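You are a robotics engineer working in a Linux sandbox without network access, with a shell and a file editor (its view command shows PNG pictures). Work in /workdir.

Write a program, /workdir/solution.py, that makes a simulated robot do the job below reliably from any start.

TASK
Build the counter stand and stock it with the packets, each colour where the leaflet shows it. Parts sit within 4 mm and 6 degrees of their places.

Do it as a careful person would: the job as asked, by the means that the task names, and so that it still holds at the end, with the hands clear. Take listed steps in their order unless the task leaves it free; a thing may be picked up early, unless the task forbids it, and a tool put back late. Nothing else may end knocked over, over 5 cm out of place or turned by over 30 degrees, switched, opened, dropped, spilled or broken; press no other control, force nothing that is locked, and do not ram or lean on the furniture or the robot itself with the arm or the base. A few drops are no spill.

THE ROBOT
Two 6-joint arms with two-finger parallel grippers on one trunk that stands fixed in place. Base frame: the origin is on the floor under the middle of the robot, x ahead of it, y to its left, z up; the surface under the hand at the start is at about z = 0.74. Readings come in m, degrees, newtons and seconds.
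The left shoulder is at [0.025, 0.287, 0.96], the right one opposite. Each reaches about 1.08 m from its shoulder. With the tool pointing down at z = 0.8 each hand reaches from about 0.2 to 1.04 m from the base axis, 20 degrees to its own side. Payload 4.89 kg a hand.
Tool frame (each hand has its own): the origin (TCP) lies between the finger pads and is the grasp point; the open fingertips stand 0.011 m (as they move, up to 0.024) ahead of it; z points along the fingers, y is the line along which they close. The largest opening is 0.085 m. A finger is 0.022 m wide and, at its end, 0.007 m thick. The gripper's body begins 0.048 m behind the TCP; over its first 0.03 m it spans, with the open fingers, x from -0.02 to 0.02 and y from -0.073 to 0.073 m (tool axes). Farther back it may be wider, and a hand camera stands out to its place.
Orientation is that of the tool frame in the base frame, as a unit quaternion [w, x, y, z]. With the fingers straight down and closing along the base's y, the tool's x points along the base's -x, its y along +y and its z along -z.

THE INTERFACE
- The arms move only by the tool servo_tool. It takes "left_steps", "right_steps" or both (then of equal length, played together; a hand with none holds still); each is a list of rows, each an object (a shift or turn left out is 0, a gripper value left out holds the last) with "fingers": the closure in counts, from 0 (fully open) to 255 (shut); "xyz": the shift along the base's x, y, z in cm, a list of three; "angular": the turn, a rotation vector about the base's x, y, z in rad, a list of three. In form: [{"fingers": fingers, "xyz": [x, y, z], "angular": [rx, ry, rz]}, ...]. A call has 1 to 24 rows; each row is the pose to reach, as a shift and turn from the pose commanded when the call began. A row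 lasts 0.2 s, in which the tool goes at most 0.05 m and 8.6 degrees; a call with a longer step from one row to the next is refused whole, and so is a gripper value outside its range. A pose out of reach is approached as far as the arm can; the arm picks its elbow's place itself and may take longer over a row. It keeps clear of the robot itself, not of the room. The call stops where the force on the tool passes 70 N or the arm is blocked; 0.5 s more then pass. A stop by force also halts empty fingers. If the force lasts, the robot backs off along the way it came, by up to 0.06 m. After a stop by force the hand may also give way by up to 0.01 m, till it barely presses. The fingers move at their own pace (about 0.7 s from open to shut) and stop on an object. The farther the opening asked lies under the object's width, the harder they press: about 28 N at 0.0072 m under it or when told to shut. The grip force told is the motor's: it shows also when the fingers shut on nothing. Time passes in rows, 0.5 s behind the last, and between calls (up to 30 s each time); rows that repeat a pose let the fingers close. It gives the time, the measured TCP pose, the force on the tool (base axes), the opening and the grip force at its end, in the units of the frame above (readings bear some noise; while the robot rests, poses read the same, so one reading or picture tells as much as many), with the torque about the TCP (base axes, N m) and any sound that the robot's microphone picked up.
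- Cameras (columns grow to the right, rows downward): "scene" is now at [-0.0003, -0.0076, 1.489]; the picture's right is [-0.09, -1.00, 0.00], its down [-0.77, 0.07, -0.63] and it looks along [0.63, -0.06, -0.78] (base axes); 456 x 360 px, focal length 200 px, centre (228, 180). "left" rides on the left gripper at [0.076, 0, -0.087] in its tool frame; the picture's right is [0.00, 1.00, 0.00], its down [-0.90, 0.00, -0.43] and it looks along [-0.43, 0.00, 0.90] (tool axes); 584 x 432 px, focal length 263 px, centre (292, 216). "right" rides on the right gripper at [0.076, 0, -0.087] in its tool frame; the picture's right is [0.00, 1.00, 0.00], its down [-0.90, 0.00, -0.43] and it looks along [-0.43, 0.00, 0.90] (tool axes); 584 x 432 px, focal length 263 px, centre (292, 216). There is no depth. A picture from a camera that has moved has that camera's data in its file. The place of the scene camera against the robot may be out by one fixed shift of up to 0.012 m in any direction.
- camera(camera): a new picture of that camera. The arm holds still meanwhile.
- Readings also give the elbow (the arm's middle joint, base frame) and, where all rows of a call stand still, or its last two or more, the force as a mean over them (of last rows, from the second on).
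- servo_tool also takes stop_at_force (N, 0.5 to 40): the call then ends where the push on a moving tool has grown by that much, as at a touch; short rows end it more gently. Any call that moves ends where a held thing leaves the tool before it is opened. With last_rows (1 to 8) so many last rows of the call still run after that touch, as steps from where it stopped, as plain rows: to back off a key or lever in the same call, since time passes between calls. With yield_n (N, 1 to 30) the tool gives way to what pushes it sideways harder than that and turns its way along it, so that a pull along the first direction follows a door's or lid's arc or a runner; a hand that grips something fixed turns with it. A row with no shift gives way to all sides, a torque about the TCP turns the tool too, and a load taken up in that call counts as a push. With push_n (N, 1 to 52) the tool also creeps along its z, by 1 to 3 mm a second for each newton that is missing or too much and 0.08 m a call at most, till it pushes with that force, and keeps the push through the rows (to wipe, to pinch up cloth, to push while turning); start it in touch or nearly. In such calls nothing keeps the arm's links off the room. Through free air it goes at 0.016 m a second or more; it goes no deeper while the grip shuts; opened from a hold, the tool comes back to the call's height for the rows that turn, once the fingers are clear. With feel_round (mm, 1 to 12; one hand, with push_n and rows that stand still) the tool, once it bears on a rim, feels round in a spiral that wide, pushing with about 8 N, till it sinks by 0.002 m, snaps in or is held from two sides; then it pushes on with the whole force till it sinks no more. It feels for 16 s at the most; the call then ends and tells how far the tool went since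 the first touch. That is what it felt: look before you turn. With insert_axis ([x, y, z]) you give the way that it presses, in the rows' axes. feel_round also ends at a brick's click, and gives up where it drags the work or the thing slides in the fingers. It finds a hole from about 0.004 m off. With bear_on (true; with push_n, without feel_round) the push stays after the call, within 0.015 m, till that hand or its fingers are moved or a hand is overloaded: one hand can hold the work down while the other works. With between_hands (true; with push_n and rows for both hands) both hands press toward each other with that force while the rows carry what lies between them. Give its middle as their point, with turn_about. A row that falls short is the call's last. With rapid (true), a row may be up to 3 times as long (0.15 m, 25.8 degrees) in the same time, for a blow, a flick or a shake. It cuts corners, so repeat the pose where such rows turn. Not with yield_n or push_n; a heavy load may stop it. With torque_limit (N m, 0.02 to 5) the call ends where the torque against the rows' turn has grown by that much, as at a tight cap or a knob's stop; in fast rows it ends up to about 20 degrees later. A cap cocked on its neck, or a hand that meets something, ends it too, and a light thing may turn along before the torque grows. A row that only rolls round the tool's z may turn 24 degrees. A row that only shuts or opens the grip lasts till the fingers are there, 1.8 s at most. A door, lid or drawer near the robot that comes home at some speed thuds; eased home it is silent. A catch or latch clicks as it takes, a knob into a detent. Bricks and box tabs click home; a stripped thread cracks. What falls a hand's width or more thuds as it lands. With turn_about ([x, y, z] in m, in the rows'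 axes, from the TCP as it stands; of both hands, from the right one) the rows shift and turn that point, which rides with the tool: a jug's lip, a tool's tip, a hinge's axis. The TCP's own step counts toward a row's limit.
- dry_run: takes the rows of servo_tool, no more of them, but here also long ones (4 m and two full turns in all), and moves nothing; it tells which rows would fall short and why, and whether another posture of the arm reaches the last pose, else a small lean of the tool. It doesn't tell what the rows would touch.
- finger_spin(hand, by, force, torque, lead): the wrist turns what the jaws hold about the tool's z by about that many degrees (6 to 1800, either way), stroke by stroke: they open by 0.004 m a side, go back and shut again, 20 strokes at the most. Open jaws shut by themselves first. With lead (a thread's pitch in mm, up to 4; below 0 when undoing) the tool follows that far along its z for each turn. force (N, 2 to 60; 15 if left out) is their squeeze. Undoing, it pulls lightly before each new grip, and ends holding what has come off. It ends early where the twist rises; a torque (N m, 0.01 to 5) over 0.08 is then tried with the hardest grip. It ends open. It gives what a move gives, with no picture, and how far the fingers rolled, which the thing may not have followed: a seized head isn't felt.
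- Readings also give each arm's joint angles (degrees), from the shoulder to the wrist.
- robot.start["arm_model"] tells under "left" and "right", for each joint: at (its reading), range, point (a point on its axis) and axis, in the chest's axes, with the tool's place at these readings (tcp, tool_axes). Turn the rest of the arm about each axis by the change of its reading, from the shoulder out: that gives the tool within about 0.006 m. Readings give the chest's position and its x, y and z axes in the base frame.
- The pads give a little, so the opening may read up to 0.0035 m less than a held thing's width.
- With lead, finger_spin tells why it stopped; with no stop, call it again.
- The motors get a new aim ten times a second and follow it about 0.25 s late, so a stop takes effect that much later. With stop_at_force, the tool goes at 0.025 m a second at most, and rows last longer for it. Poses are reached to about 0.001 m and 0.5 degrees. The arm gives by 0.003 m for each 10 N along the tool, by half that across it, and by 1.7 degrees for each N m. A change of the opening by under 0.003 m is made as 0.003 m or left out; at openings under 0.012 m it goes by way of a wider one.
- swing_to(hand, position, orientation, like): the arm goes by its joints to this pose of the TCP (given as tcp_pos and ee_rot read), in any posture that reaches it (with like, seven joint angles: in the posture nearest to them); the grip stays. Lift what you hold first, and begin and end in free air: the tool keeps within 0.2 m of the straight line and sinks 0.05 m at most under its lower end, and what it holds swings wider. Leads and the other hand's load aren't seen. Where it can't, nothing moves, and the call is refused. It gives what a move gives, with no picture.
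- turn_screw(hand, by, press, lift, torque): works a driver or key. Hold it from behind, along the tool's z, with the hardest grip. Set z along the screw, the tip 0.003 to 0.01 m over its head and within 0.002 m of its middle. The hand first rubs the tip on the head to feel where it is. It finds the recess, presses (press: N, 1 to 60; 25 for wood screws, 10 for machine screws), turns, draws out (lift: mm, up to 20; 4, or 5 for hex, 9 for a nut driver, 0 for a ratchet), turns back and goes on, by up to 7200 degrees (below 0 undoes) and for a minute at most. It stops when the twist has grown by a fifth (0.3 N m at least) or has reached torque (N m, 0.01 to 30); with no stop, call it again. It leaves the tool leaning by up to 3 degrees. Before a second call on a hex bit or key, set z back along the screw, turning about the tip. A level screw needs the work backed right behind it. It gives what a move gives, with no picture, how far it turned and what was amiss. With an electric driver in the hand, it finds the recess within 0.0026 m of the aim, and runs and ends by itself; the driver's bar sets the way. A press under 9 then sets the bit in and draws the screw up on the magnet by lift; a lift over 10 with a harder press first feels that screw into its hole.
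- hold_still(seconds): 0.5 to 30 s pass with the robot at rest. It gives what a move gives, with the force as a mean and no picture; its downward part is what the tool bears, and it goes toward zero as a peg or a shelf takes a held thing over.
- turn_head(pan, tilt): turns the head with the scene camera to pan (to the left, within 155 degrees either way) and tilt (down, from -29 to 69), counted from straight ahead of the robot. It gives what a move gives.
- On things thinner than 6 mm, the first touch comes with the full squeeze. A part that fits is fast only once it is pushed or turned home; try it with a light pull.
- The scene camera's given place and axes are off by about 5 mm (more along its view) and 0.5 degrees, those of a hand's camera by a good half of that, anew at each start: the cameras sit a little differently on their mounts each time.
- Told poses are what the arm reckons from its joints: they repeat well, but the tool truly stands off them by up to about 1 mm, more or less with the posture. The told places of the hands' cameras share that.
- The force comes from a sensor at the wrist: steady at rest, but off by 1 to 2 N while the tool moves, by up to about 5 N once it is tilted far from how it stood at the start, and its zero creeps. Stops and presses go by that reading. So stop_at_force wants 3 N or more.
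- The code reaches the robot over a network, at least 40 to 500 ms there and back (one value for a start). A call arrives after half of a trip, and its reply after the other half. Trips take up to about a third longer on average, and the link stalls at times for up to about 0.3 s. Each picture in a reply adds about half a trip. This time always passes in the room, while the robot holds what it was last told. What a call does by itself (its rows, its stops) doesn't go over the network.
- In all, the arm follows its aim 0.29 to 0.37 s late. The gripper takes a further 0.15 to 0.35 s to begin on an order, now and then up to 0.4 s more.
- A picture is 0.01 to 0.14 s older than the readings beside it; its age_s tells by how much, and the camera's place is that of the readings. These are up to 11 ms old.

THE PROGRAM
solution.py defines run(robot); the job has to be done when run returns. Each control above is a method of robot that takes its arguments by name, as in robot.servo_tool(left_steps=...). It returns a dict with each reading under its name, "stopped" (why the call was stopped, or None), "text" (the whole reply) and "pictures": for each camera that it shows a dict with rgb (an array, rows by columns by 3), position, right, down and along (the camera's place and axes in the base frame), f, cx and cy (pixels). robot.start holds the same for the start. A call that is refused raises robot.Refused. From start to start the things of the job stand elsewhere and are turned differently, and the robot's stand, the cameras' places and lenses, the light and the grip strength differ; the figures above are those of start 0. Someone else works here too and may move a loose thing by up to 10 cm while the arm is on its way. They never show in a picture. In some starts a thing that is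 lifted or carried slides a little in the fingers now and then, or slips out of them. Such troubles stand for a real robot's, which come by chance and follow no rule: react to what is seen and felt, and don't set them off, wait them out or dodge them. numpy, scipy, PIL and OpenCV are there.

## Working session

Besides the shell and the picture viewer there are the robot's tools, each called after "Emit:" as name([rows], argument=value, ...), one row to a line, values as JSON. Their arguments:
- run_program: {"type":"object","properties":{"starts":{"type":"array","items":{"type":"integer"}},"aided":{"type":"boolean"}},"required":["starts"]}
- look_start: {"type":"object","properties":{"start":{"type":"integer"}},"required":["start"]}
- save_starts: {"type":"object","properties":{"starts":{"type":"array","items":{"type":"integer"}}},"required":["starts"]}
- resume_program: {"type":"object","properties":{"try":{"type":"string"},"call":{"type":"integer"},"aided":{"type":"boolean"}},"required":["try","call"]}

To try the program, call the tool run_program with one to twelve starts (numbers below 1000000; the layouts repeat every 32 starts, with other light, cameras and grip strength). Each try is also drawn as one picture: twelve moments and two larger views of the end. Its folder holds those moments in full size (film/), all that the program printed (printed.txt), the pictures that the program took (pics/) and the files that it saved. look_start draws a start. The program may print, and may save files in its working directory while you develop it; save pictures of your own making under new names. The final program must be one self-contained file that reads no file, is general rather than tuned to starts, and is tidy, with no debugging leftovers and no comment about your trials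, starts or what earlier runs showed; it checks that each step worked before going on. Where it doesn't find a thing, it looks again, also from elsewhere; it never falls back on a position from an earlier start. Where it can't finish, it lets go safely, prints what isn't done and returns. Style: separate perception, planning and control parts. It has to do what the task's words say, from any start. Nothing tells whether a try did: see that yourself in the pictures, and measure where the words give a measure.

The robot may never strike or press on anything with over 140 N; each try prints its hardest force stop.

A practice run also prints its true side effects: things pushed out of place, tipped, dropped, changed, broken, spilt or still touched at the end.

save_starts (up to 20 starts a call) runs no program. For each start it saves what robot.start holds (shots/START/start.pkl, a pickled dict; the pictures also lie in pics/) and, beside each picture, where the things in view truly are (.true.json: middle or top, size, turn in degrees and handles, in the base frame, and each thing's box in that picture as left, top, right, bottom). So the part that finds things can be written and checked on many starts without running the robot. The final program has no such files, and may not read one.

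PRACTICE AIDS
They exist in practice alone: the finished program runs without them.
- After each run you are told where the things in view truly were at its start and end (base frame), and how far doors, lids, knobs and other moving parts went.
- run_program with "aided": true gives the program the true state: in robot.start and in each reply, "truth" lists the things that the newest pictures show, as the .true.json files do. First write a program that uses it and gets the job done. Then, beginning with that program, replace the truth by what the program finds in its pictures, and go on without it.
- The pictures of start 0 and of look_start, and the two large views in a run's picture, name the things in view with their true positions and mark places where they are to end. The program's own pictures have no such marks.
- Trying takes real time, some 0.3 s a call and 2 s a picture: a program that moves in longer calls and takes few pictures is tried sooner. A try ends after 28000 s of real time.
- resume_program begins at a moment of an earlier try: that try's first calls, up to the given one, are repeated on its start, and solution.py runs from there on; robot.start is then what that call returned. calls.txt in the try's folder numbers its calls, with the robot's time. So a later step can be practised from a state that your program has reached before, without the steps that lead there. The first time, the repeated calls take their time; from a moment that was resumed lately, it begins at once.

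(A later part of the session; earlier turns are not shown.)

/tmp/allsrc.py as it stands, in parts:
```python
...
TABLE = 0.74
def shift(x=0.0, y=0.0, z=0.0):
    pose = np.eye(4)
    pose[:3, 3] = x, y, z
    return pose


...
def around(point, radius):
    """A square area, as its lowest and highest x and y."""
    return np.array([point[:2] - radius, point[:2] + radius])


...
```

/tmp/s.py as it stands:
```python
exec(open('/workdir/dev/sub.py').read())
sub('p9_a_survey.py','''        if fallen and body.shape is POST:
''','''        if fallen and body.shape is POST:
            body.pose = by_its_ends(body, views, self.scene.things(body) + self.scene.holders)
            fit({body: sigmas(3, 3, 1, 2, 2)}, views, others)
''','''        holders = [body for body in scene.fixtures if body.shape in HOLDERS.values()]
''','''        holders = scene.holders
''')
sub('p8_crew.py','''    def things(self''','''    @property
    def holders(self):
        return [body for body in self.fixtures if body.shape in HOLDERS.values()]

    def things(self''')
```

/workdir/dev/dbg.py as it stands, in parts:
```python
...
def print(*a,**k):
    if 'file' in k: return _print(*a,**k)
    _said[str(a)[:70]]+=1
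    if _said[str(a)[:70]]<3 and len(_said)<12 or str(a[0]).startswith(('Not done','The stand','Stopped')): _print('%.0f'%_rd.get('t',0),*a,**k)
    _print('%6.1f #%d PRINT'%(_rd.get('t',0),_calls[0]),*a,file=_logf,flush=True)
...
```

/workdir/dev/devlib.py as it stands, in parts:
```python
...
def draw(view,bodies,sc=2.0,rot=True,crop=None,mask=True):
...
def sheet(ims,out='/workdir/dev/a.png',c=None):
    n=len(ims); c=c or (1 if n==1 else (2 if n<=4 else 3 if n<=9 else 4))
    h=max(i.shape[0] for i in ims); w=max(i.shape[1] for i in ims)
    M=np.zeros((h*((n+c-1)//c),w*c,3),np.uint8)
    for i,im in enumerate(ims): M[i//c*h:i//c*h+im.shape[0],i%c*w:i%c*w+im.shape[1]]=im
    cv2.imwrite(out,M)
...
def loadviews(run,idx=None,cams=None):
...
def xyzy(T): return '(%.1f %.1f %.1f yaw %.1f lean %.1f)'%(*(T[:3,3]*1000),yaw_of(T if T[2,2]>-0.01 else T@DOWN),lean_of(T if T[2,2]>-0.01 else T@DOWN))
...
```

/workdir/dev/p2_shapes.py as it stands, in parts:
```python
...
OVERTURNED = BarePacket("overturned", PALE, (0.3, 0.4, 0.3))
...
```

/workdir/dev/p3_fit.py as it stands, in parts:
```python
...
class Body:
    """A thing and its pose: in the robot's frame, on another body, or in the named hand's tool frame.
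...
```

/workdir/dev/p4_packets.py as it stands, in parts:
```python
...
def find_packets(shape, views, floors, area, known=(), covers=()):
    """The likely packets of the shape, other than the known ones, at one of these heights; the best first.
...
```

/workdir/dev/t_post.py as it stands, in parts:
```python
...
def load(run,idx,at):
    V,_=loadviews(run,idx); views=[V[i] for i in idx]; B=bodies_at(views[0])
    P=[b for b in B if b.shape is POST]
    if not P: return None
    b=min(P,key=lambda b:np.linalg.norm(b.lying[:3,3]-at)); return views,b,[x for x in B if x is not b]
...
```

Emit:
run_program(starts=[5410,5413,5418], aided=true)

```text
start 5410: the program ran to its end; ended at 706 s after 325 calls; force stops 0; side effects: none; picture: runs/046_start5410/film.png
truly, at the start (base frame, m): stand base middle [0.717, -0.114, 0.761], turned -95.0 degrees; stepped side middle [0.671, 0.34, 0.791], turned -92.0 degrees; pocket shelf middle [0.727, 0.214, 0.751], turned -2.0 degrees; sign post middle [0.821, 0.335, 0.81], turned -92.0 degrees; stepped side middle [0.669, 0.3, 0.791], turned -92.0 degrees; pocket shelf middle [0.723, 0.112, 0.751], turned -2.0 degrees; sign post middle [0.819, 0.295, 0.81], turned -92.0 degrees; header sign middle [0.855, -0.415, 0.774], turned -90.0 degrees; shop packet middle [0.469, -0.331, 0.749], turned 105.0 degrees; shop packet middle [0.779, -0.329, 0.753], turned -90.0 degrees; shop packet middle [0.611, -0.327, 0.753], turned -28.0 degrees; shop packet middle [0.697, -0.499, 0.753], turned -95.0 degrees; shop packet middle [0.489, -0.517, 0.749], turned -32.0 degrees; shop packet middle [0.697, -0.414, 0.753], turned -85.0 degrees; shop packet middle [0.779, -0.499, 0.753], turned -95.0 degrees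; shop packet middle [0.697, -0.329, 0.753], turned -90.0 degrees
truly, at the end (base frame, m): stand base middle [0.717, -0.114, 0.761], turned -95.0 degrees; stepped side middle [0.671, 0.34, 0.791], turned -92.0 degrees; pocket shelf middle [0.727, 0.214, 0.751], turned -2.0 degrees; stepped side middle [0.669, 0.3, 0.791], turned -92.0 degrees; pocket shelf middle [0.723, 0.112, 0.751], turned -2.0 degrees; header sign middle [0.855, -0.415, 0.774], turned -90.0 degrees; shop packet middle [0.44, 0.119, 0.749], turned 92.0 degrees; shop packet middle [0.466, -0.121, 0.749], turned -86.0 degrees; shop packet middle [0.611, -0.327, 0.753], turned -28.0 degrees; shop packet middle [0.697, -0.499, 0.753], turned -95.0 degrees; shop packet middle [0.489, -0.517, 0.749], turned -32.0 degrees; shop packet middle [0.697, -0.414, 0.753], turned -85.0 degrees; shop packet middle [0.779, -0.499, 0.753], turned -95.0 degrees; shop packet middle [0.437, 0.016, 0.749], turned -91.0 degrees; shop packet middle [0.779, -0.414, 0.753], turned -85.0 degrees; stand parts tray middle [0.727, 0.216, 0.753], turned -92.0 degrees
278 green packet found at (467.3 -120.7 740.0 yaw 4.0 lean 0.0)
540 white packet found at (437.2 16.2 740.0 yaw 0.0 lean 0.0)
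704 pink packet the fingers missed the overturned packet

start 5413: the program ran to its end; ended at 824 s after 347 calls; force stops 0; side effects: none; picture: runs/046_start5413/film.png
truly, at the start (base frame, m): stand base middle [0.612, -0.025, 0.761], turned -92.0 degrees; stepped side middle [0.56, 0.437, 0.791], turned -90.0 degrees; pocket shelf middle [0.62, 0.313, 0.751], turned 0.0 degrees; sign post middle [0.71, 0.437, 0.81], turned -90.0 degrees; stepped side middle [0.56, 0.397, 0.791], turned -90.0 degrees; pocket shelf middle [0.62, 0.21, 0.751], turned 0.0 degrees; sign post middle [0.71, 0.397, 0.81], turned -90.0 degrees; header sign middle [0.755, -0.315, 0.774], turned -90.0 degrees; shop packet middle [0.362, -0.438, 0.749], turned 83.0 degrees; shop packet middle [0.679, -0.23, 0.753], turned -90.0 degrees; shop packet middle [0.519, -0.376, 0.753], turned -86.0 degrees; shop packet middle [0.597, -0.4, 0.753], turned -95.0 degrees; shop packet middle [0.432, -0.255, 0.75], turned 139.0 degrees; shop packet middle [0.597, -0.315, 0.753], turned -85.0 degrees; shop packet middle [0.679, -0.4, 0.753], turned -95.0 degrees; shop packet middle [0.597, -0.23, 0.753], turned -90.0 degrees
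truly, at the end (base frame, m): stand base middle [0.612, -0.025, 0.761], turned -92.0 degrees; stepped side middle [0.56, 0.437, 0.791], turned -90.0 degrees; pocket shelf middle [0.62, 0.313, 0.751], turned 0.0 degrees; stepped side middle [0.56, 0.397, 0.791], turned -90.0 degrees; pocket shelf middle [0.62, 0.21, 0.751], turned 0.0 degrees; header sign middle [0.755, -0.315, 0.774], turned -90.0 degrees; shop packet middle [0.41, 0.131, 0.749], turned 88.0 degrees; shop packet middle [0.296, 0.089, 0.749], turned -64.0 degrees; shop packet middle [0.519, -0.376, 0.753], turned -86.0 degrees; shop packet middle [0.597, -0.4, 0.753], turned -95.0 degrees; shop packet middle [0.432, -0.255, 0.75], turned 139.0 degrees; shop packet middle [0.353, 0.01, 0.749], turned -86.0 degrees; shop packet middle [0.679, -0.4, 0.753], turned -95.0 degrees; shop packet middle [0.597, -0.23, 0.753], turned -90.0 degrees; shop packet middle [0.679, -0.315, 0.753], turned -85.0 degrees; stand parts tray middle [0.62, 0.315, 0.753], turned -90.0 degrees
296 green packet found at (296.8 88.6 740.0 yaw 25.0 lean 0.0)
589 white packet found at (353.0 9.9 740.0 yaw 4.0 lean 0.0)
823 pink packet found at (409.7 131.5 740.0 yaw -1.0 lean 0.0)

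start 5418: the program ran to its end; ended at 623 s after 286 calls; force stops 0; side effects: none; picture: runs/046_start5418/film.png
truly, at the start (base frame, m): stand base middle [0.605, -0.065, 0.761], turned -90.0 degrees; stepped side middle [0.589, 0.391, 0.791], turned -90.0 degrees; pocket shelf middle [0.649, 0.267, 0.751], turned 0.0 degrees; sign post middle [0.739, 0.391, 0.81], turned -90.0 degrees; stepped side middle [0.589, 0.351, 0.791], turned -90.0 degrees; pocket shelf middle [0.649, 0.164, 0.751], turned 0.0 degrees; sign post middle [0.739, 0.351, 0.81], turned -90.0 degrees; header sign middle [0.755, -0.365, 0.774], turned -90.0 degrees; shop packet middle [0.414, -0.424, 0.749], turned -34.0 degrees; shop packet middle [0.677, -0.266, 0.753], turned 175.0 degrees; shop packet middle [0.515, -0.365, 0.753], turned -85.0 degrees; shop packet middle [0.597, -0.45, 0.753], turned -95.0 degrees; shop packet middle [0.403, -0.313, 0.749], turned 119.0 degrees; shop packet middle [0.597, -0.365, 0.753], turned -85.0 degrees; shop packet middle [0.679, -0.45, 0.753], turned -95.0 degrees; shop packet middle [0.597, -0.28, 0.753], turned -90.0 degrees
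truly, at the end (base frame, m): stand base middle [0.605, -0.065, 0.761], turned -90.0 degrees; stepped side middle [0.589, 0.391, 0.791], turned -90.0 degrees; pocket shelf middle [0.649, 0.267, 0.751], turned 0.0 degrees; stepped side middle [0.589, 0.351, 0.791], turned -90.0 degrees; pocket shelf middle [0.649, 0.164, 0.751], turned 0.0 degrees; header sign middle [0.755, -0.365, 0.774], turned -90.0 degrees; shop packet middle [0.291, 0.025, 0.749], turned 172.0 degrees; shop packet middle [0.597, -0.45, 0.753], turned -95.0 degrees; shop packet middle [0.392, 0.081, 0.749], turned -90.0 degrees; shop packet middle [0.679, -0.45, 0.753], turned -95.0 degrees; shop packet middle [0.294, 0.063, 0.755], turned 88.0 degrees; stand parts tray middle [0.649, 0.269, 0.753], turned -90.0 degrees
249 green packet the fingers missed the overturned packet
328 white packet found at (296.0 63.9 750.8 yaw 1.0 lean 0.0)
592 pink packet it missed its seat
```

```bash
cd /workdir/runs; grep -n "FLIPPED\|FOUND\|TIPMOVE\|!!\|REVEAL\|RELAY\|TAKE\|SET_DOWN" 046_start5418/log.txt | cut -c1-150; echo; awk '/REVEAL/{n++} n==1' 046_start5418/log.txt | awk '/TAKE/{p=1} p' | head -24 | cut -c1-200; echo; awk '/REVEAL/{n++} n==2' 046_start5418/log.txt | awk '/TAKE/{p=1} p' | head -70 | cut -c1-200
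```

```text
3:   0.0 #0 TAKE_STOCK  
76:  66.1 #28 TIPMOVE (False, '(294.2 73.2 770.8 yaw 180.0 lean 74.0)')
77:  66.1 #28 TAKE 
88:  80.1 #35   !! take Misjudged('the green packet lies crosswise')
99:  87.4 #39 TIPMOVE (False, '(294.2 73.2 771.7 yaw 90.0 lean 74.0)')
100:  87.4 #39 TAKE 
111: 100.4 #46 SET_DOWN 
141: 126.7 #59 FLIPPED green packet
181: 183.7 #89 REVEAL green packet
241: 234.0 #102 TAKE 
252: 249.1 #109   !! take Setback('the fingers missed the overturned packet')
253: 249.1 #109   !! reveal Setback('the fingers missed the overturned packet')
269: 255.8 #114 TIPMOVE (False, '(294.2 73.2 770.8 yaw 180.0 lean 74.0)')
270: 255.8 #114 TAKE 
281: 270.0 #121 SET_DOWN 
312: 298.5 #134 FLIPPED white packet
372: 328.2 #148 FOUND white packet
385: 338.8 #153 TIPMOVE (False, '(390.4 133.2 770.8 yaw 180.0 lean 74.0)')
386: 338.8 #153 TAKE 
397: 353.4 #160 SET_DOWN 
427: 378.7 #173 FLIPPED pink packet
467: 435.9 #203 REVEAL pink packet
531: 489.0 #216 RELAY overturned packet pink packet at the front right
532: 489.0 #216 TAKE 
542: 510.8 #222 SET_DOWN 
608: 592.3 #271   !! set_down Setback('it missed its seat')
609: 592.3 #271   !! relay Setback('it missed its seat')
610: 592.3 #271   !! reveal Setback('it missed its seat')
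618: 600.4 #274 SET_DOWN 

 234.0 #102 TAKE 
 239.3 #103   L 18 f 39  (302.2 23.0 817.6 yaw -104.9 lean 32.5) d [0.29 0.22 0.09] F [-0.6  0.4  0.8] w 72.5 g 0.0
 239.3 #104    view 41 left
 239.3 #104    fit [41] 0.0s
 239.3 #104        overturned packet  (293.7 26.6 748.9 yaw -11.0 lean 25.2) by [ 0.37  2.88 -0.01 -0.   -0.   -0.  ] seen 52 m 0.69
 239.3 #104    film yaw 5.0
 241.0 #105   L 2 f None  (305.0 25.2 816.5 yaw -100.9 lean 33.7) d [-0.11 -0.22  0.33] F [-0.6 -0.1  2.2] w 72.5 g 0.1
 243.8 #106   L 10 f None {'stop_at_force': 5} (297.7 26.6 771.3 yaw -100.9 lean 33.7) d [ 0.1   0.12 -0.18] F [-0.6  1.1  1.5] M [-0.26, -0.06, -0.04] w 72.5 g 0.1
 245.3 #107   L 1 f 99  (297.6 26.6 771.3 yaw -100.9 lean 33.7) d [ 0.    0.12 -0.18] F [-0.2  0.7  1.8] w 52.5 g 0.1
 247.0 #108   L 1 f 39  (297.6 26.6 771.3 yaw -100.9 lean 33.7) d [ 0.    0.12 -0.18] F [-0.5  0.2  1.7] w 72.5 g 0.2
 249.1 #109   L 6 f None  (305.5 24.9 816.2 yaw -100.9 lean 33.7) d [ 0.39 -0.52  0.03] F [-1.1  0.6  1.2] w 72.5 g 0.1
 249.1 #109   !! take Setback('the fingers missed the overturned packet')
 249.1 #109   !! reveal Setback('the fingers missed the overturned packet')
 249.1 #109 PRINT green packet the fingers missed the overturned packet
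 249.1 #109 RECOVER 
 249.1 #109 PARK right
 250.3 #110   R 2 f None  (440.1 -445.3 1039.9 yaw -0.1 lean 0.1) d [ 0.1 -0.3 -0.1] F [-0.1  0.3  0.5] w 85.1 g 0.1
 250.3 #110 WITHDRAW left
 250.3 #110 TRACE white packet
 250.3 #110 EXAMINE white packet
 253.2 #111   R 10 f 0  (593.9 -277.9 840.9 yaw 0.3 lean 17.9) d [-0.18  0.1   0.04] F [-0.2 -0.8  0.5] w 85.1 g 0.1
 253.2 #112    view 42 right
 255.8 #113   R 7 f 0  (645.5 -277.9 827.1 yaw 0.1 lean 16.8) d [-0.15  0.1   0.02] F [-1.   0.1  0.8] w 85.1 g 0.1
 255.8 #114    view 43 right

 489.0 #216 TAKE 
 502.1 #217   L 3 f 45  (398.3 81.4 804.5 yaw 0.0 lean 21.5) d [-0.02 -0.01 -0.1 ] F [-0.6 -1.1  0.6] w 70.3 g 0.1
 502.1 #218    view 82 left
 502.1 #218    fit [82] 0.0s
 502.1 #218        overturned packet  (389.0 80.8 746.1 yaw -0.0 lean 21.8) by [-1.32 -0.18 -0.01  0.    0.    0.  ] seen 52 m 0.83
 502.1 #218    film yaw 0.0
 503.8 #219   L 2 f None  (397.3 81.4 804.8 yaw 0.0 lean 21.5) d [ 0.21  0.17 -0.29] F [-0.8 -1.3  0.8] w 70.3 g 0.0
 506.4 #220   L 9 f None {'stop_at_force': 5} (397.5 80.5 766.2 yaw 0.0 lean 22.0) d [ 0.41 -0.47 -0.2 ] F [-0.6 -1.1  0.9] M [0.14, -0.13, -0.04] w 70.3 g 0.1
 508.1 #221   L 1 f 99  (397.5 80.5 766.3 yaw 0.0 lean 22.0) d [ 0.41 -0.47 -0.1 ] F [-0.7 -0.9  1. ] w 57.3 g 17.3
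 510.8 #222   L 9 f None {'stop_at_force': 20} (397.6 80.6 806.1 yaw 0.0 lean 22.0) d [ 0.51 -0.37 -0.3 ] F [-1.2 -0.7  0.2] M [0.09, -0.19, -0.05] w 57.3 g 17.0
 510.8 #222 SET_DOWN 
 510.8 #222 LINE_UP  
 510.8 #222 LINE_UP  
 510.8 #223    view 83 left
 510.8 #223    wide [83] 0.5s overturned packet left (0.8 -0.6 22.1 yaw 0.0 lean 0.0) by [-0.83 -0.58 -0.23  0.   -0.   -0.  ] seen 52 m 0.77
 510.8 #223    fit [83] 0.0s
 510.8 #223        overturned packet left (0.7 -0.6 22.2 yaw 0.0 lean 0.0) by [ 0.11 -0.06 -0.14  0.   -0.   -0.  ] seen 52 m 0.85
 510.8 #223        base  (606.3 -64.9 740.2 yaw 0.2 lean 0.1) by [ 0.76 -0.    0.05 -0.01 -0.    0.17] seen 14 m 0.71
 510.8 #223 WITHDRAW left
 510.8 #223 GOAL_FOR 
 510.8 #223 CAN_SET 
 510.8 #223 HALTING_HEIGHT  
 514.2 #224   L 8 f None  (353.0 -54.8 791.9 yaw -0.1 lean 0.4) d [ 0.36 -0.44  0.05] F [-0.4 -1.2  0.1] w 57.3 g 16.9
 515.7 #225   L 3 f None  (353.1 -53.6 780.7 yaw -0.1 lean 0.3) d [ 0.46  0.76 -0.15] F [-0.3 -1.3  0.7] w 57.3 g 17.3
 519.1 #226   R 12 f 0  (442.0 -283.0 971.8 yaw 72.9 lean 25.2) d [ 0.07  0.46 -0.04] F [ 0.1 -0.5  0.5] w 85.1 g 0.1
 522.1 #227   R 11 f 0  (443.6 -153.8 917.5 yaw 135.1 lean 38.1) d [-0.01  0.23  0.39] F [-0.5  0.  -0.1] w 85.1 g 0.1
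 522.1 #228    view 84 left
 522.1 #229    view 85 right
 522.1 #229    wide [84, 85] 1.0s overturned packet left (0.6 -0.6 22.1 yaw 0.0 lean 0.0) by [ 0.08 -0.6   0.15  0.   -0.   -0.  ] seen 83 m 0.67
 522.1 #229    fit [84, 85] 0.1s
 522.1 #229        overturned packet left (0.6 -0.7 22.0 yaw 0.0 lean 0.0) by [ 0.   -0.09  0.02  0.   -0.   -0.  ] seen 83 m 0.66
 522.1 #229        base  (605.4 -65.2 740.2 yaw -0.1 lean 0.1) by [-0.86 -0.27 -0.01  0.05 -0.09 -0.23] seen 363 m 0.93
 522.1 #229 GOAL_FOR 
 522.1 #229 CAN_SET 
 525.3 #230   L 2 f None  (352.2 -54.6 780.8 yaw -0.1 lean 0.3) d [-0.36 -0.29 -0.05] F [-0.4 -1.1 -0.1] w 57.3 g 17.5
 527.8 #231   L 13 f None {'stop_at_force': 4} (352.6 -54.6 771.8 yaw 0.0 lean 0.3) d [ 0.04 -0.29 10.95] F [-0.2 -0.9  0.8] M [0.14, -0.04, 0.01] w 57.3 g 17.4 stopped in row 9 (left hand): the force
 529.1 #232   L 2 f None  (351.6 -53.9 774.8 yaw -0.0 lean 0.3) d [-0.06  0.41  0.  ] F [-0.6 -0.9  0.1] w 57.3 g 16.9
 530.9 #233   L 10 f None {'stop_at_force': 4} (351.8 -54.0 771.4 yaw -0.0 lean 0.3) d [ 0.14  0.31 10.55] F [-0.3 -1.4  1. ] M [0.19, -0.05, 0.01] w 57.3 g 16.7 stopped in row 5 (left hand): the forc
 532.2 #234   L 2 f None  (352.7 -55.2 774.6 yaw 0.0 lean 0.5) d [0.14 0.01 0.2 ] F [ 0.1 -1.1  0.4] w 57.3 g 16.8
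 534.1 #235   L 10 f None {'stop_at_force': 4} (352.6 -55.4 771.3 yaw 0.0 lean 0.5) d [ 0.04 -0.19 10.45] F [-0.1 -0.9 -0.1] M [0.13, -0.03, 0.01] w 57.3 g 17.0 stopped in row 6 (left hand): the force
 535.4 #236   L 2 f None  (352.9 -53.4 774.5 yaw -0.0 lean 0.3) d [0.34 0.01 0.2 ] F [ 0.  -1.3  0.3] w 57.3 g 17.1
 537.2 #237   L 10 f None {'stop_at_force': 4} (352.8 -53.5 771.1 yaw -0.1 lean 0.3) d [ 0.24 -0.09 10.25] F [-0.3 -1.3  1.3] M [0.2, -0.03, 0.02] w 57.3 g 16.4 stopped in row 6 (left hand): the force
 538.5 #238   L 2 f None  (352.8 -54.1 773.8 yaw 0.5 lean 0.2) d [-0.66  0.21 -0.3 ] F [ 0.  -1.7  1.1] w 57.3 g 17.5
 540.4 #239   L 10 f None {'stop_at_force': 4} (352.6 -54.3 771.3 yaw 0.3 lean 0.2) d [-0.86  0.01 10.45] F [ 0.3 -1.3  1.1] M [0.17, 0.01, 0.01] w 57.3 g 17.2 stopped in row 6 (left hand): the force 
 541.7 #240   L 2 f None  (352.6 -55.2 774.1 yaw -0.2 lean 0.2) d [ 0.94  0.01 -0.2 ] F [ 0.  -1.6 -0.3] w 57.3 g 17.4
 543.5 #241   L 10 f None {'stop_at_force': 4} (352.3 -55.1 771.4 yaw -0.2 lean 0.2) d [ 0.64  0.11 10.55] F [ 0.3 -1.4  1.1] M [0.18, 0.0, 0.0] w 57.3 g 17.5 stopped in row 5 (left hand): the force o
 544.8 #242   L 2 f None  (351.7 -53.0 774.0 yaw -0.2 lean 0.2) d [ 0.04  0.41 -0.4 ] F [ 0.1 -1.2 -0.1] w 57.3 g 17.4
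 546.7 #243   L 10 f None {'stop_at_force': 4} (351.7 -53.0 771.2 yaw -0.2 lean 0.2) d [ 0.04  0.41 10.35] F [ 0.2 -1.   0.3] M [0.13, 0.0, 0.0] w 57.3 g 17.5 stopped in row 6 (left hand): the force o
 547.9 #244   L 2 f None  (353.8 -55.5 774.5 yaw 0.2 lean 0.5) d [ 0.34 -0.29  0.3 ] F [-0.2 -0.7 -0.4] w 57.3 g 16.9
 549.8 #245   L 10 f None {'stop_at_force': 4} (353.4 -55.4 771.1 yaw 0.2 lean 0.4) d [-0.06 -0.19 10.25] F [-0.4 -1.1  0.6] M [0.14, -0.05, 0.01] w 57.3 g 17.0 stopped in row 5 (left hand): the force
 551.0 #246   L 2 f None  (353.8 -53.2 774.0 yaw 0.2 lean 0.3) d [ 0.34  0.21 -0.1 ] F [-0.2 -0.9  0.1] w 57.3 g 17.6
 552.8 #247   L 10 f None {'stop_at_force': 4} (353.5 -53.3 771.0 yaw 0.2 lean 0.3) d [ 0.04  0.11 10.15] F [-0.3 -1.4  0.8] M [0.19, -0.07, 0.0] w 57.3 g 16.9 stopped in row 5 (left hand): the force 
 554.1 #248   L 2 f None  (350.4 -54.2 774.1 yaw -0.2 lean 0.3) d [-0.36  0.11  0.1 ] F [-0.2 -0.9 -0.2] w 57.3 g 17.7
 555.9 #249   L 10 f None {'stop_at_force': 4} (350.4 -53.9 771.1 yaw -0.2 lean 0.3) d [-0.36  0.41 10.25] F [ 0.  -1.5  0.4] M [0.19, -0.02, 0.01] w 57.3 g 16.9 stopped in row 5 (left hand): the forc
 557.2 #250   L 2 f None  (352.4 -56.5 773.7 yaw 0.2 lean 0.3) d [-0.16 -0.39 -0.4 ] F [-0.3 -0.2 -0.1] w 57.3 g 17.0
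 559.0 #251   L 10 f None {'stop_at_force': 4} (352.7 -56.3 771.2 yaw 0.2 lean 0.3) d [ 0.14 -0.19 10.35] F [-0.1 -1.1  0.5] M [0.13, -0.03, 0.01] w 57.3 g 17.1 stopped in row 5 (left hand): the force
 560.3 #252   L 2 f None  (352.9 -52.9 774.1 yaw -0.2 lean 0.3) d [ 0.34 -0.39 -0.1 ] F [-0.3 -1.1  0.4] w 57.3 g 16.9
 562.3 #253   L 10 f None {'stop_at_force': 4} (352.9 -52.6 770.8 yaw -0.2 lean 0.3) d [ 0.34 -0.09  9.95] F [-0.2 -0.9 -0.2] M [0.13, -0.03, 0.02] w 57.3 g 17.5 stopped in row 7 (left hand): the forc
 563.6 #254   L 2 f None  (354.4 -54.9 774.0 yaw -0.2 lean 0.2) d [ 0.04 -0.59  0.2 ] F [ 0.  -0.6  0.2] w 57.3 g 17.7
 565.7 #255   L 10 f None {'stop_at_force': 4} (354.5 -54.9 770.7 yaw -0.2 lean 0.2) d [ 0.14 -0.59  9.85] F [ 0.2 -1.3  0.9] M [0.17, 0.01, 0.01] w 57.3 g 17.2 stopped in row 6 (left hand): the force
 567.0 #256   L 2 f None  (350.2 -55.3 773.1 yaw 0.2 lean 0.3) d [-0.56 -0.09 -0.6 ] F [-0.2 -1.2  0.6] w 57.3 g 18.0
 568.8 #257   L 10 f None {'stop_at_force': 4} (350.5 -55.2 770.7 yaw 0.2 lean 0.3) d [-0.26  0.01  9.85] F [-0.3 -0.7  0.6] M [0.11, -0.06, 0.01] w 57.3 g 16.8 stopped in row 6 (left hand): the force
 570.1 #258   L 2 f None  (350.2 -53.2 773.5 yaw 0.2 lean 0.3) d [-0.56  0.21 -0.2 ] F [-0.3 -1.   0.4] w 57.3 g 17.1
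 572.2 #259   L 10 f None {'stop_at_force': 4} (351.3 -53.5 770.6 yaw 0.2 lean 0.3) d [ 0.54 -0.09  9.75] F [-0.1 -1.2  0.6] M [0.15, -0.05, 0.01] w 57.3 g 17.0 stopped in row 7 (left hand): the force
 573.5 #260   L 2 f None  (351.3 -55.4 773.8 yaw -0.2 lean 0.5) d [-0.36  0.71  0.2 ] F [-0.6 -0.6  0. ] w 57.3 g 17.0
 575.5 #261   L 10 f None {'stop_at_force': 4} (351.4 -55.4 770.7 yaw -0.3 lean 0.5) d [-0.26  0.71  9.85] F [-0.7 -1.   1.3] M [0.11, -0.09, 0.0] w 57.3 g 16.8 stopped in row 7 (left hand): the force
 576.8 #262   L 2 f None  (351.6 -52.9 773.1 yaw 0.2 lean 0.2) d [-0.06 -0.39 -0.6 ] F [ 0.  -1.4 -0.8] w 57.3 g 17.3
 578.8 #263   L 10 f None {'stop_at_force': 4} (351.2 -52.7 770.5 yaw 0.2 lean 0.1) d [-0.46 -0.19  9.65] F [-0.2 -1.5  0.5] M [0.2, -0.05, 0.01] w 57.3 g 16.9 stopped in row 7 (left hand): the force 
 580.1 #264   L 2 f None  (354.3 -55.8 773.5 yaw 0.2 lean 0.1) d [0.84 0.31 0.  ] F [ 0.1 -1.4  0.1] w 57.3 g 16.8
 582.1 #265   L 10 f None {'stop_at_force': 4} (354.1 -55.9 770.4 yaw 0.2 lean 0.1) d [0.64 0.21 9.55] F [-0.3 -1.1  0.5] M [0.14, -0.04, 0.0] w 57.3 g 17.3 stopped in row 6 (left hand): the force on 
```

View /workdir/runs/046_start5418/film.png

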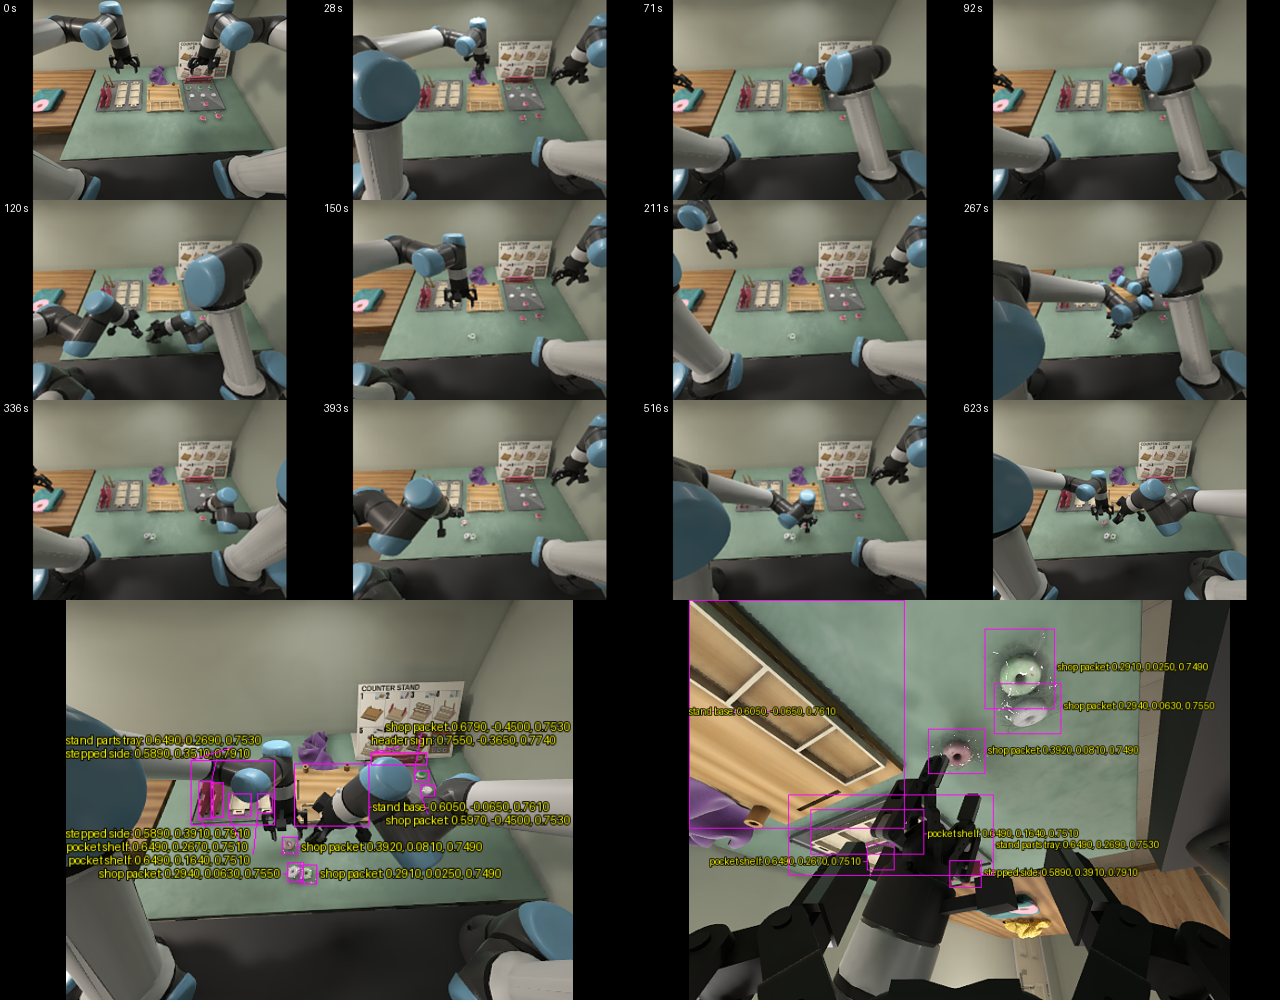

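```bash
cd /workdir/dev; for r in ../runs/046*; do echo $r; grep "FLIPPED\|FOUND\|REVEAL\|EXAMINE overt\|wide.*overturned packet  (\|TAKE \|RELAY\|!! take\|film yaw" $r/log.txt | grep -v "film yaw" | cut -c1-170 | sed 's/by \[.*\]//'; done | head -120; sed -n 80,120p dbg.py; grep -n "def " devlib.py
```

```text
../runs/046_start5410
  66.2 #28 TAKE 
 105.8 #48 FLIPPED green packet
 162.5 #81 REVEAL green packet
 204.6 #90 EXAMINE overturned packet
 212.6 #94    wide [38, 39] 0.3s overturned packet  (464.9 -122.2 740.4 yaw 0.0 lean 0.0)  seen 104 m 0.75
 212.6 #94    wide [38, 39] 0.3s overturned packet  (462.8 -122.4 742.6 yaw 0.0 lean 18.2)  seen 104 m 0.79
 212.6 #94 TAKE 
 277.8 #125 FOUND green packet
 283.6 #129 TAKE 
 321.9 #148 FLIPPED white packet
 446.6 #203 REVEAL white packet
 463.5 #211 EXAMINE overturned packet
 471.6 #215    wide [87, 88] 0.0s overturned packet  (385.9 93.3 740.1 yaw 0.0 lean 0.0)  seen 104 m 0.86
 471.6 #215    wide [87, 88] 0.0s overturned packet  (384.0 92.3 742.6 yaw 0.0 lean 19.6)  seen 104 m 0.90
 471.6 #215 TAKE 
 540.2 #247 FOUND white packet
 550.3 #252 TAKE 
 586.3 #271 FLIPPED pink packet
 668.2 #305 REVEAL pink packet
 683.7 #313 EXAMINE overturned packet
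 691.5 #317    wide [126, 127] 0.2s overturned packet  (441.1 118.7 739.6 yaw -0.0 lean 0.0)  seen 104 m 0.78
 691.5 #317    wide [126, 127] 0.2s overturned packet  (442.7 119.9 739.1 yaw -3.9 lean 18.9)  seen 104 m 0.89
 691.5 #317 TAKE 
 703.9 #324   !! take Setback('the fingers missed the overturned packet')
../runs/046_start5413
  69.4 #28 TAKE 
 112.7 #48 FLIPPED green packet
 174.8 #81 REVEAL green packet
 214.9 #89 EXAMINE overturned packet
 223.4 #93    wide [38, 39] 0.0s overturned packet  (383.6 -52.8 741.5 yaw -0.0 lean 0.0)  seen 104 m 0.82
 223.4 #93    wide [38, 39] 0.0s overturned packet  (383.6 -52.5 741.2 yaw -0.0 lean 2.1)  seen 104 m 0.84
 223.4 #93 TAKE 
 296.2 #125 FOUND green packet
 302.6 #129 TAKE 
 349.8 #150 FLIPPED white packet
 486.9 #203 REVEAL white packet
 506.2 #212 EXAMINE overturned packet
 516.0 #216    wide [85, 86] 0.0s overturned packet  (392.0 114.4 741.7 yaw 0.0 lean 0.0)  seen 104 m 0.87
 516.0 #216    wide [85, 86] 0.0s overturned packet  (390.6 113.7 743.6 yaw 0.0 lean 18.3)  seen 104 m 0.88
 516.0 #216 TAKE 
 589.2 #248 FOUND white packet
 594.8 #252 TAKE 
 639.9 #272 FLIPPED pink packet
 700.6 #302 REVEAL pink packet
 741.4 #311 EXAMINE overturned packet
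 750.3 #315    wide [122, 123] 0.2s overturned packet  (417.8 67.0 740.7 yaw 0.0 lean 0.0)  seen 104 m 0.80
 750.3 #315    wide [122, 123] 0.0s overturned packet  (415.4 67.3 742.9 yaw 0.0 lean 20.4)  seen 104 m 0.83
 750.3 #315 TAKE 
 823.1 #347 FOUND pink packet
../runs/046_start5418
  66.1 #28 TAKE 
  80.1 #35   !! take Misjudged('the green packet lies crosswise')
  87.4 #39 TAKE 
 126.7 #59 FLIPPED green packet
 183.7 #89 REVEAL green packet
 226.8 #98 EXAMINE overturned packet
 234.0 #102    wide [39, 40] 0.3s overturned packet  (294.1 26.5 741.9 yaw -0.0 lean 0.0)  seen 104 m 0.73
 234.0 #102    wide [39, 40] 0.0s overturned packet  (293.0 24.1 743.1 yaw -0.0 lean 25.2)  seen 104 m 0.88
 234.0 #102 TAKE 
 249.1 #109   !! take Setback('the fingers missed the overturned packet')
 255.8 #114 TAKE 
 298.5 #134 FLIPPED white packet
 328.2 #148 FOUND white packet
 338.8 #153 TAKE 
 378.7 #173 FLIPPED pink packet
 435.9 #203 REVEAL pink packet
 479.7 #212 EXAMINE overturned packet
 489.0 #216    wide [80, 81] 0.3s overturned packet  (393.0 80.8 741.1 yaw -0.0 lean 0.0)  seen 104 m 0.75
 489.0 #216    wide [80, 81] 0.0s overturned packet  (390.2 81.0 743.6 yaw 0.0 lean 21.8)  seen 104 m 0.81
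 489.0 #216 RELAY overturned packet pink packet at the front right
 489.0 #216 TAKE 
_trace(Crew,'park','withdraw')
_print=print; _said=Counter()
def print(*a,**k):
    if 'file' in k: return _print(*a,**k)
    _said[str(a)[:70]]+=1
    if _said[str(a)[:70]]<3 and len(_said)<12 or str(a[0]).startswith(('Not done','The stand','Stopped')): _print('%.0f'%_rd.get('t',0),*a,**k)
    _print('%6.1f #%d PRINT'%(_rd.get('t',0),_calls[0]),*a,file=_logf,flush=True)
_fpk=find_packets
def find_packets(shape,views,*a,**k):
    F=_fpk(shape,views,*a,**k); log('   find',shape.name,[getattr(v,'number','?') for v in views],[xyzy(b.pose) for b in F[:5]]); return F
_fy=film_yaw
def film_yaw(b,vs):
    y=_fy(b,vs); log('   film yaw',y); return y
_AM={'left': {'at': [14.87, 7.41, 0.0, 99.16, 106.62, 89.96, 14.88], 'range': [[-170.0, 170.0], [-95.0, 112.0], [0.0, 0.0], [2.0, 164.0], [-66.0, 273.0], [-170.0, 170.0], [-175.0, 175.0]], 'point': [[0.06, 0.42, 0.0], [0.0246, 0.2866, 0.0], [0.0246, 0.2866, 0.0], [0.1112, 0.3992, 0.4215], [0.4743, 0.3027, 0.3097], [0.4417, 0.18, 0.3097], [0.5385, 0.1542, 0.2098]], 'axis': [[0.0, 0.0, -1.0], [0.2566, 0.9665, 0.0], [0.0, 0.0, 0.0], [0.2566, 0.9665, 0.0], [-0.2566, -0.9665, 0.0], [0.9665, -0.2566, 0.001], [-0.0008, 0.0009, 1.0]], 'slides': [False, False, False, False, False, False, False], 'tcp': [0.5386, 0.1541, 0.0677], 'tool_axes': [[-1.0, -0.0001, -0.0008], [-0.0001, 1.0, -0.0009], [0.0008, -0.0009, -1.0]]}, 'right': {'at': [-13.54, 0.81, 0.0, 98.01, 98.82, 89.99, -13.55], 'range': [[-170.0, 170.0], [-95.0, 112.0], [0.0, 0.0], [2.0, 164.0], [-66.0, 273.0], [-170.0, 170.0], [-175.0, 175.0]], 'point': [[0.06, -0.42, 0.0], [0.0923, -0.2858, 0.0], [0.0923, -0.2858, 0.0], [0.0675, -0.4146, 0.425], [0.4441, -0.5053, 0.3648], [0.4738, -0.3818, 0.3648], [0.571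, -0.4052, 0.2648]], 'axis': [[0.0, 0.0, 1.0], [0.2341, 0.9722, 0.0], [0.0, 0.0, 0.0], [0.2341, 0.9722, 0.0], [-0.2341, -0.9722, 0.0], [-0.9722, 0.2341, 0.0], [0.0, 0.0002, -1.0]], 'slides': [False, False, False, False, False, False, False], 'tcp': [0.571, -0.4051, 0.1228], 'tool_axes': [[-1.0, -0.0002, 0.0], [-0.0002, 1.0, 0.0002], [0.0, 0.0002, -1.0]]}}
_cs=Survey.check_stand
def _cs2(self):
    _cs(self); log('   STAND',*['%s %d/%.2f %s;'%(p.name,b.seen,b.matched,mmdeg(inverse(p.seat_like(b.pose))@b.pose).round(1).tolist()) for p,b in self.scene.mounted.items()])
Survey.check_stand=_cs2
7:def mmdeg(T):
9:def oldview(f,cam):
11:def draw(view,bodies,sc=2.0,rot=True,crop=None,mask=True):
27:def sheet(ims,out='/workdir/dev/a.png',c=None):
33:def ortho(view,T,x0,x1,y0,y1,sc=4,grid=10):
45:def edge_report(body,views,others=(),sways=None,reach=3,minn=8):
69:def loadviews(run,idx=None,cams=None):
78:def bodies_at(v):
84:def raw(v,sc=1.0,rot=True):
88:def truth_bodies(things):
99:def start_truth(s):
102:    def __init__(s,n): s.start=pickle.load(open(f'/workdir/shots/{n%32}/start.pkl','rb'))
103:def world_at(run,i):
122:def desc(m):
124:def xyzy(T): return '(%.1f %.1f %.1f yaw %.1f lean %.1f)'%(*(T[:3,3]*1000),yaw_of(T if T[2,2]>-0.01 else T@DOWN),lean_of(T if T[2,2]>-0.01 else T@DOWN))
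125:def why(space_bodies,spheres):
127:def show(*specs,sc=1.0,c=None,dr=True):
```

```bash
cd /workdir/dev; sed -n 69,87p devlib.py; cat > t_ov2.py <<'E'
exec(open('/workdir/dev/devlib.py').read())
CASES=[('046_start5410',38),('046_start5410',87),('046_start5410',126),('046_start5413',38),('046_start5413',85),('046_start5413',122),('046_start5418',39),('046_start5418',80)]
def case(r,i):
    V=loadviews(r,[i,i+1]); V=list(V.values()) if isinstance(V,dict) else V
    bs=[b for b in V[0].d['bodies']] if hasattr(V[0],'d') else None
    return V
GUESS=[(465,-122),(386,93),(441,119),(384,-53),(392,114),(418,67),(294,26),(393,81)]
if __name__=='__main__':
    ims=[]
    for (r,i),g in zip(CASES,GUESS):
        V=case(r,i); T=pickle.load(open(glob.glob(f'/workdir/runs/{r}/v{i+1:03d}*')[0],'rb'))['truth']
        t=min((x for x in T if 'packet' in str(x.get('name',x))),key=lambda x:np.linalg.norm(np.array(x['middle'][:2])*1000-g))
        b=Body(OVERTURNED,shift(*t['middle'][:2],TABLE))
        print(r,i,t['middle'],[ (xyzy(x.pose),round(float(x.matched),2)) for x in find_packets(OVERTURNED,V,TABLE+np.arange(-.006,.007,.003),around(b.centre,.02))])
        for v in V: ims.append(draw(v,[b],sc=2.5,crop=(b.centre,48),mask=False))
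    sheet(ims,c=6)
E
python3 t_ov2.py
```

```text
def loadviews(run,idx=None,cams=None):
    d=glob.glob('/workdir/runs/%03d_*'%run)[0] if isinstance(run,int) else (run if '/' in run else '/workdir/runs/%s_start%s'%tuple(run.split(':')))
    cams=cams or {'left':Camera('left'),'right':Camera('right')}; out={}
    for f in sorted(glob.glob(d+'/v[0-9][0-9][0-9]_*.pkl')):
        i=int(os.path.basename(f)[1:4])
        if idx is not None and i not in idx: continue
        q=pickle.load(open(f,'rb')); v=View(cams[q['name']],q['p'],q.get('tools') or {q['name']:q['tool']},q['opening'],q.get('other',())); v.truth=q['truth']; v.number=i; v.raw=q['p']['rgb']; v.error=q['error']; v.q=q; out[i]=v
        cams[q['name']].error=q['error']
    return out,cams
def bodies_at(v):
    out=[]
    for d in v.q['bodies']:
        sh=d['shape'][0]; sh=globals()[sh] if isinstance(sh,str) else {p.name:p for p in PACKETS}.get(d.get('colour')) or next((h for h in HOLDERS.values() if h.blocks.shape==np.shape(sh) and np.allclose(h.blocks,sh)),None) or Shape('x',solids=sh)
        b=Body(sh,d['pose'],out[0] if d['parent'] else None,d['holder']); b.place=d['place']; b.colour=d.get('colour'); out.append(b)
    return out
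def raw(v,sc=1.0,rot=True):
    im=cv2.resize(v.raw[:,:,::-1].copy(),None,fx=sc,fy=sc,interpolation=cv2.INTER_CUBIC if sc>1 else cv2.INTER_AREA)
    im=np.ascontiguousarray(im[::-1,::-1]) if rot else im
    cv2.putText(im,str(v.number),(3,14),0,.5,(0,255,255)); return imTraceback (most recent call last):
  File "/workdir/dev/t_ov2.py", line 11, in <module>
    V=case(r,i); T=pickle.load(open(glob.glob(f'/workdir/runs/{r}/v{i+1:03d}*')[0],'rb'))['truth']
  File "/workdir/dev/t_ov2.py", line 4, in case
    V=loadviews(r,[i,i+1]); V=list(V.values()) if isinstance(V,dict) else V
  File "<string>", line 70, in loadviews
TypeError: not enough arguments for format string
```

View /workdir/dev/a.png

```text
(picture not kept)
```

```bash
cd /workdir/dev; sed -i "s|V=loadviews(r,\[i,i+1\]); V=list(V.values()) if isinstance(V,dict) else V|V=list(loadviews('/workdir/runs/'+r,[i,i+1])[0].values())|" t_ov2.py; python3 t_ov2.py
```

```text
Traceback (most recent call last):
  File "/workdir/dev/t_ov2.py", line 12, in <module>
    t=min((x for x in T if 'packet' in str(x.get('name',x))),key=lambda x:np.linalg.norm(np.array(x['middle'][:2])*1000-g))
  File "/workdir/dev/t_ov2.py", line 12, in <lambda>
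    t=min((x for x in T if 'packet' in str(x.get('name',x))),key=lambda x:np.linalg.norm(np.array(x['middle'][:2])*1000-g))
                                                                                                  ~^^^^^^^^^^
KeyError: 'middle'
```

View /workdir/dev/a.png

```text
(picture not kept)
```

```bash
cd /workdir/dev; sed -n 88,98p devlib.py; python3 -c "
import pickle;T=pickle.load(open('/workdir/runs/046_start5410/v039_left.pkl','rb')) if __import__('os').path.exists('/workdir/runs/046_start5410/v039_left.pkl') else pickle.load(open('/workdir/runs/046_start5410/v039_right.pkl','rb'))
print([t for t in T['truth'] if 'packet' in str(t)][0])"
```

```text
def truth_bodies(things):
    out={k:[] for k in ('base','side','shelf','post','header','packet')}
    for t in {(t['name'],tuple(t['centre'])):t for t in things}.values():
        n=t['name']; c=t['centre']; z=t.get('foot_top_z',[0.744])[0]
        if n=='stand base': out.setdefault('base',[]).append(Body(BASE,upright(c[0],c[1],0.74,t['yaw']+90)))
        if n=='stepped side': out.setdefault('side',[]).append(Body(SIDE,upright(c[0],c[1],z,t['yaw']+90)))
        if n=='pocket shelf': out.setdefault('shelf',[]).append(Body(SHELF,upright(c[0],c[1],z,t['yaw']+90)))
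        if n=='sign post': out.setdefault('post',[]).append(Body(POST,upright(c[0],c[1],z,0)))
        if n=='header sign': out.setdefault('header',[]).append(Body(HEADER,upright(c[0],c[1],z,t['yaw']+90)))
        if n=='shop packet': out.setdefault('packet',[]).append(t)
    return out
{'name': 'shop packet', 'centre': [0.469, -0.331, 0.749], 'size': [0.058, 0.06, 0.017], 'yaw': 105.0, 'tilt': 0, 'foot_top_z': [0.74, 0.757]}
```

```bash
cd /workdir/dev; sed -i "s/\['middle'\]/['centre']/g" t_ov2.py; python3 t_ov2.py
```

```text
046_start5410 38 [0.463, -0.123, 0.749] [('(464.0 -122.0 746.0 yaw 0.0 lean 0.0)', 0.73)]
046_start5410 87 [0.385, 0.092, 0.749] [('(388.0 93.0 740.0 yaw 0.0 lean 0.0)', 0.9)]
046_start5410 126 [0.44, 0.118, 0.749] [('(441.0 119.0 743.0 yaw 0.0 lean 0.0)', 0.9)]
046_start5413 38 [0.384, -0.053, 0.749] [('(383.0 -52.0 746.0 yaw 0.0 lean 0.0)', 0.67)]
046_start5413 85 [0.392, 0.114, 0.749] [('(393.0 115.0 743.0 yaw 0.0 lean 0.0)', 0.96)]
046_start5413 122 [0.417, 0.067, 0.749] [('(418.0 68.0 746.0 yaw 0.0 lean 0.0)', 0.96)]
046_start5418 39 [0.294, 0.027, 0.749] [('(293.0 28.0 746.0 yaw 0.0 lean 0.0)', 0.9)]
046_start5418 80 [0.392, 0.081, 0.749] [('(393.0 82.0 746.0 yaw 0.0 lean 0.0)', 0.95)]
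```

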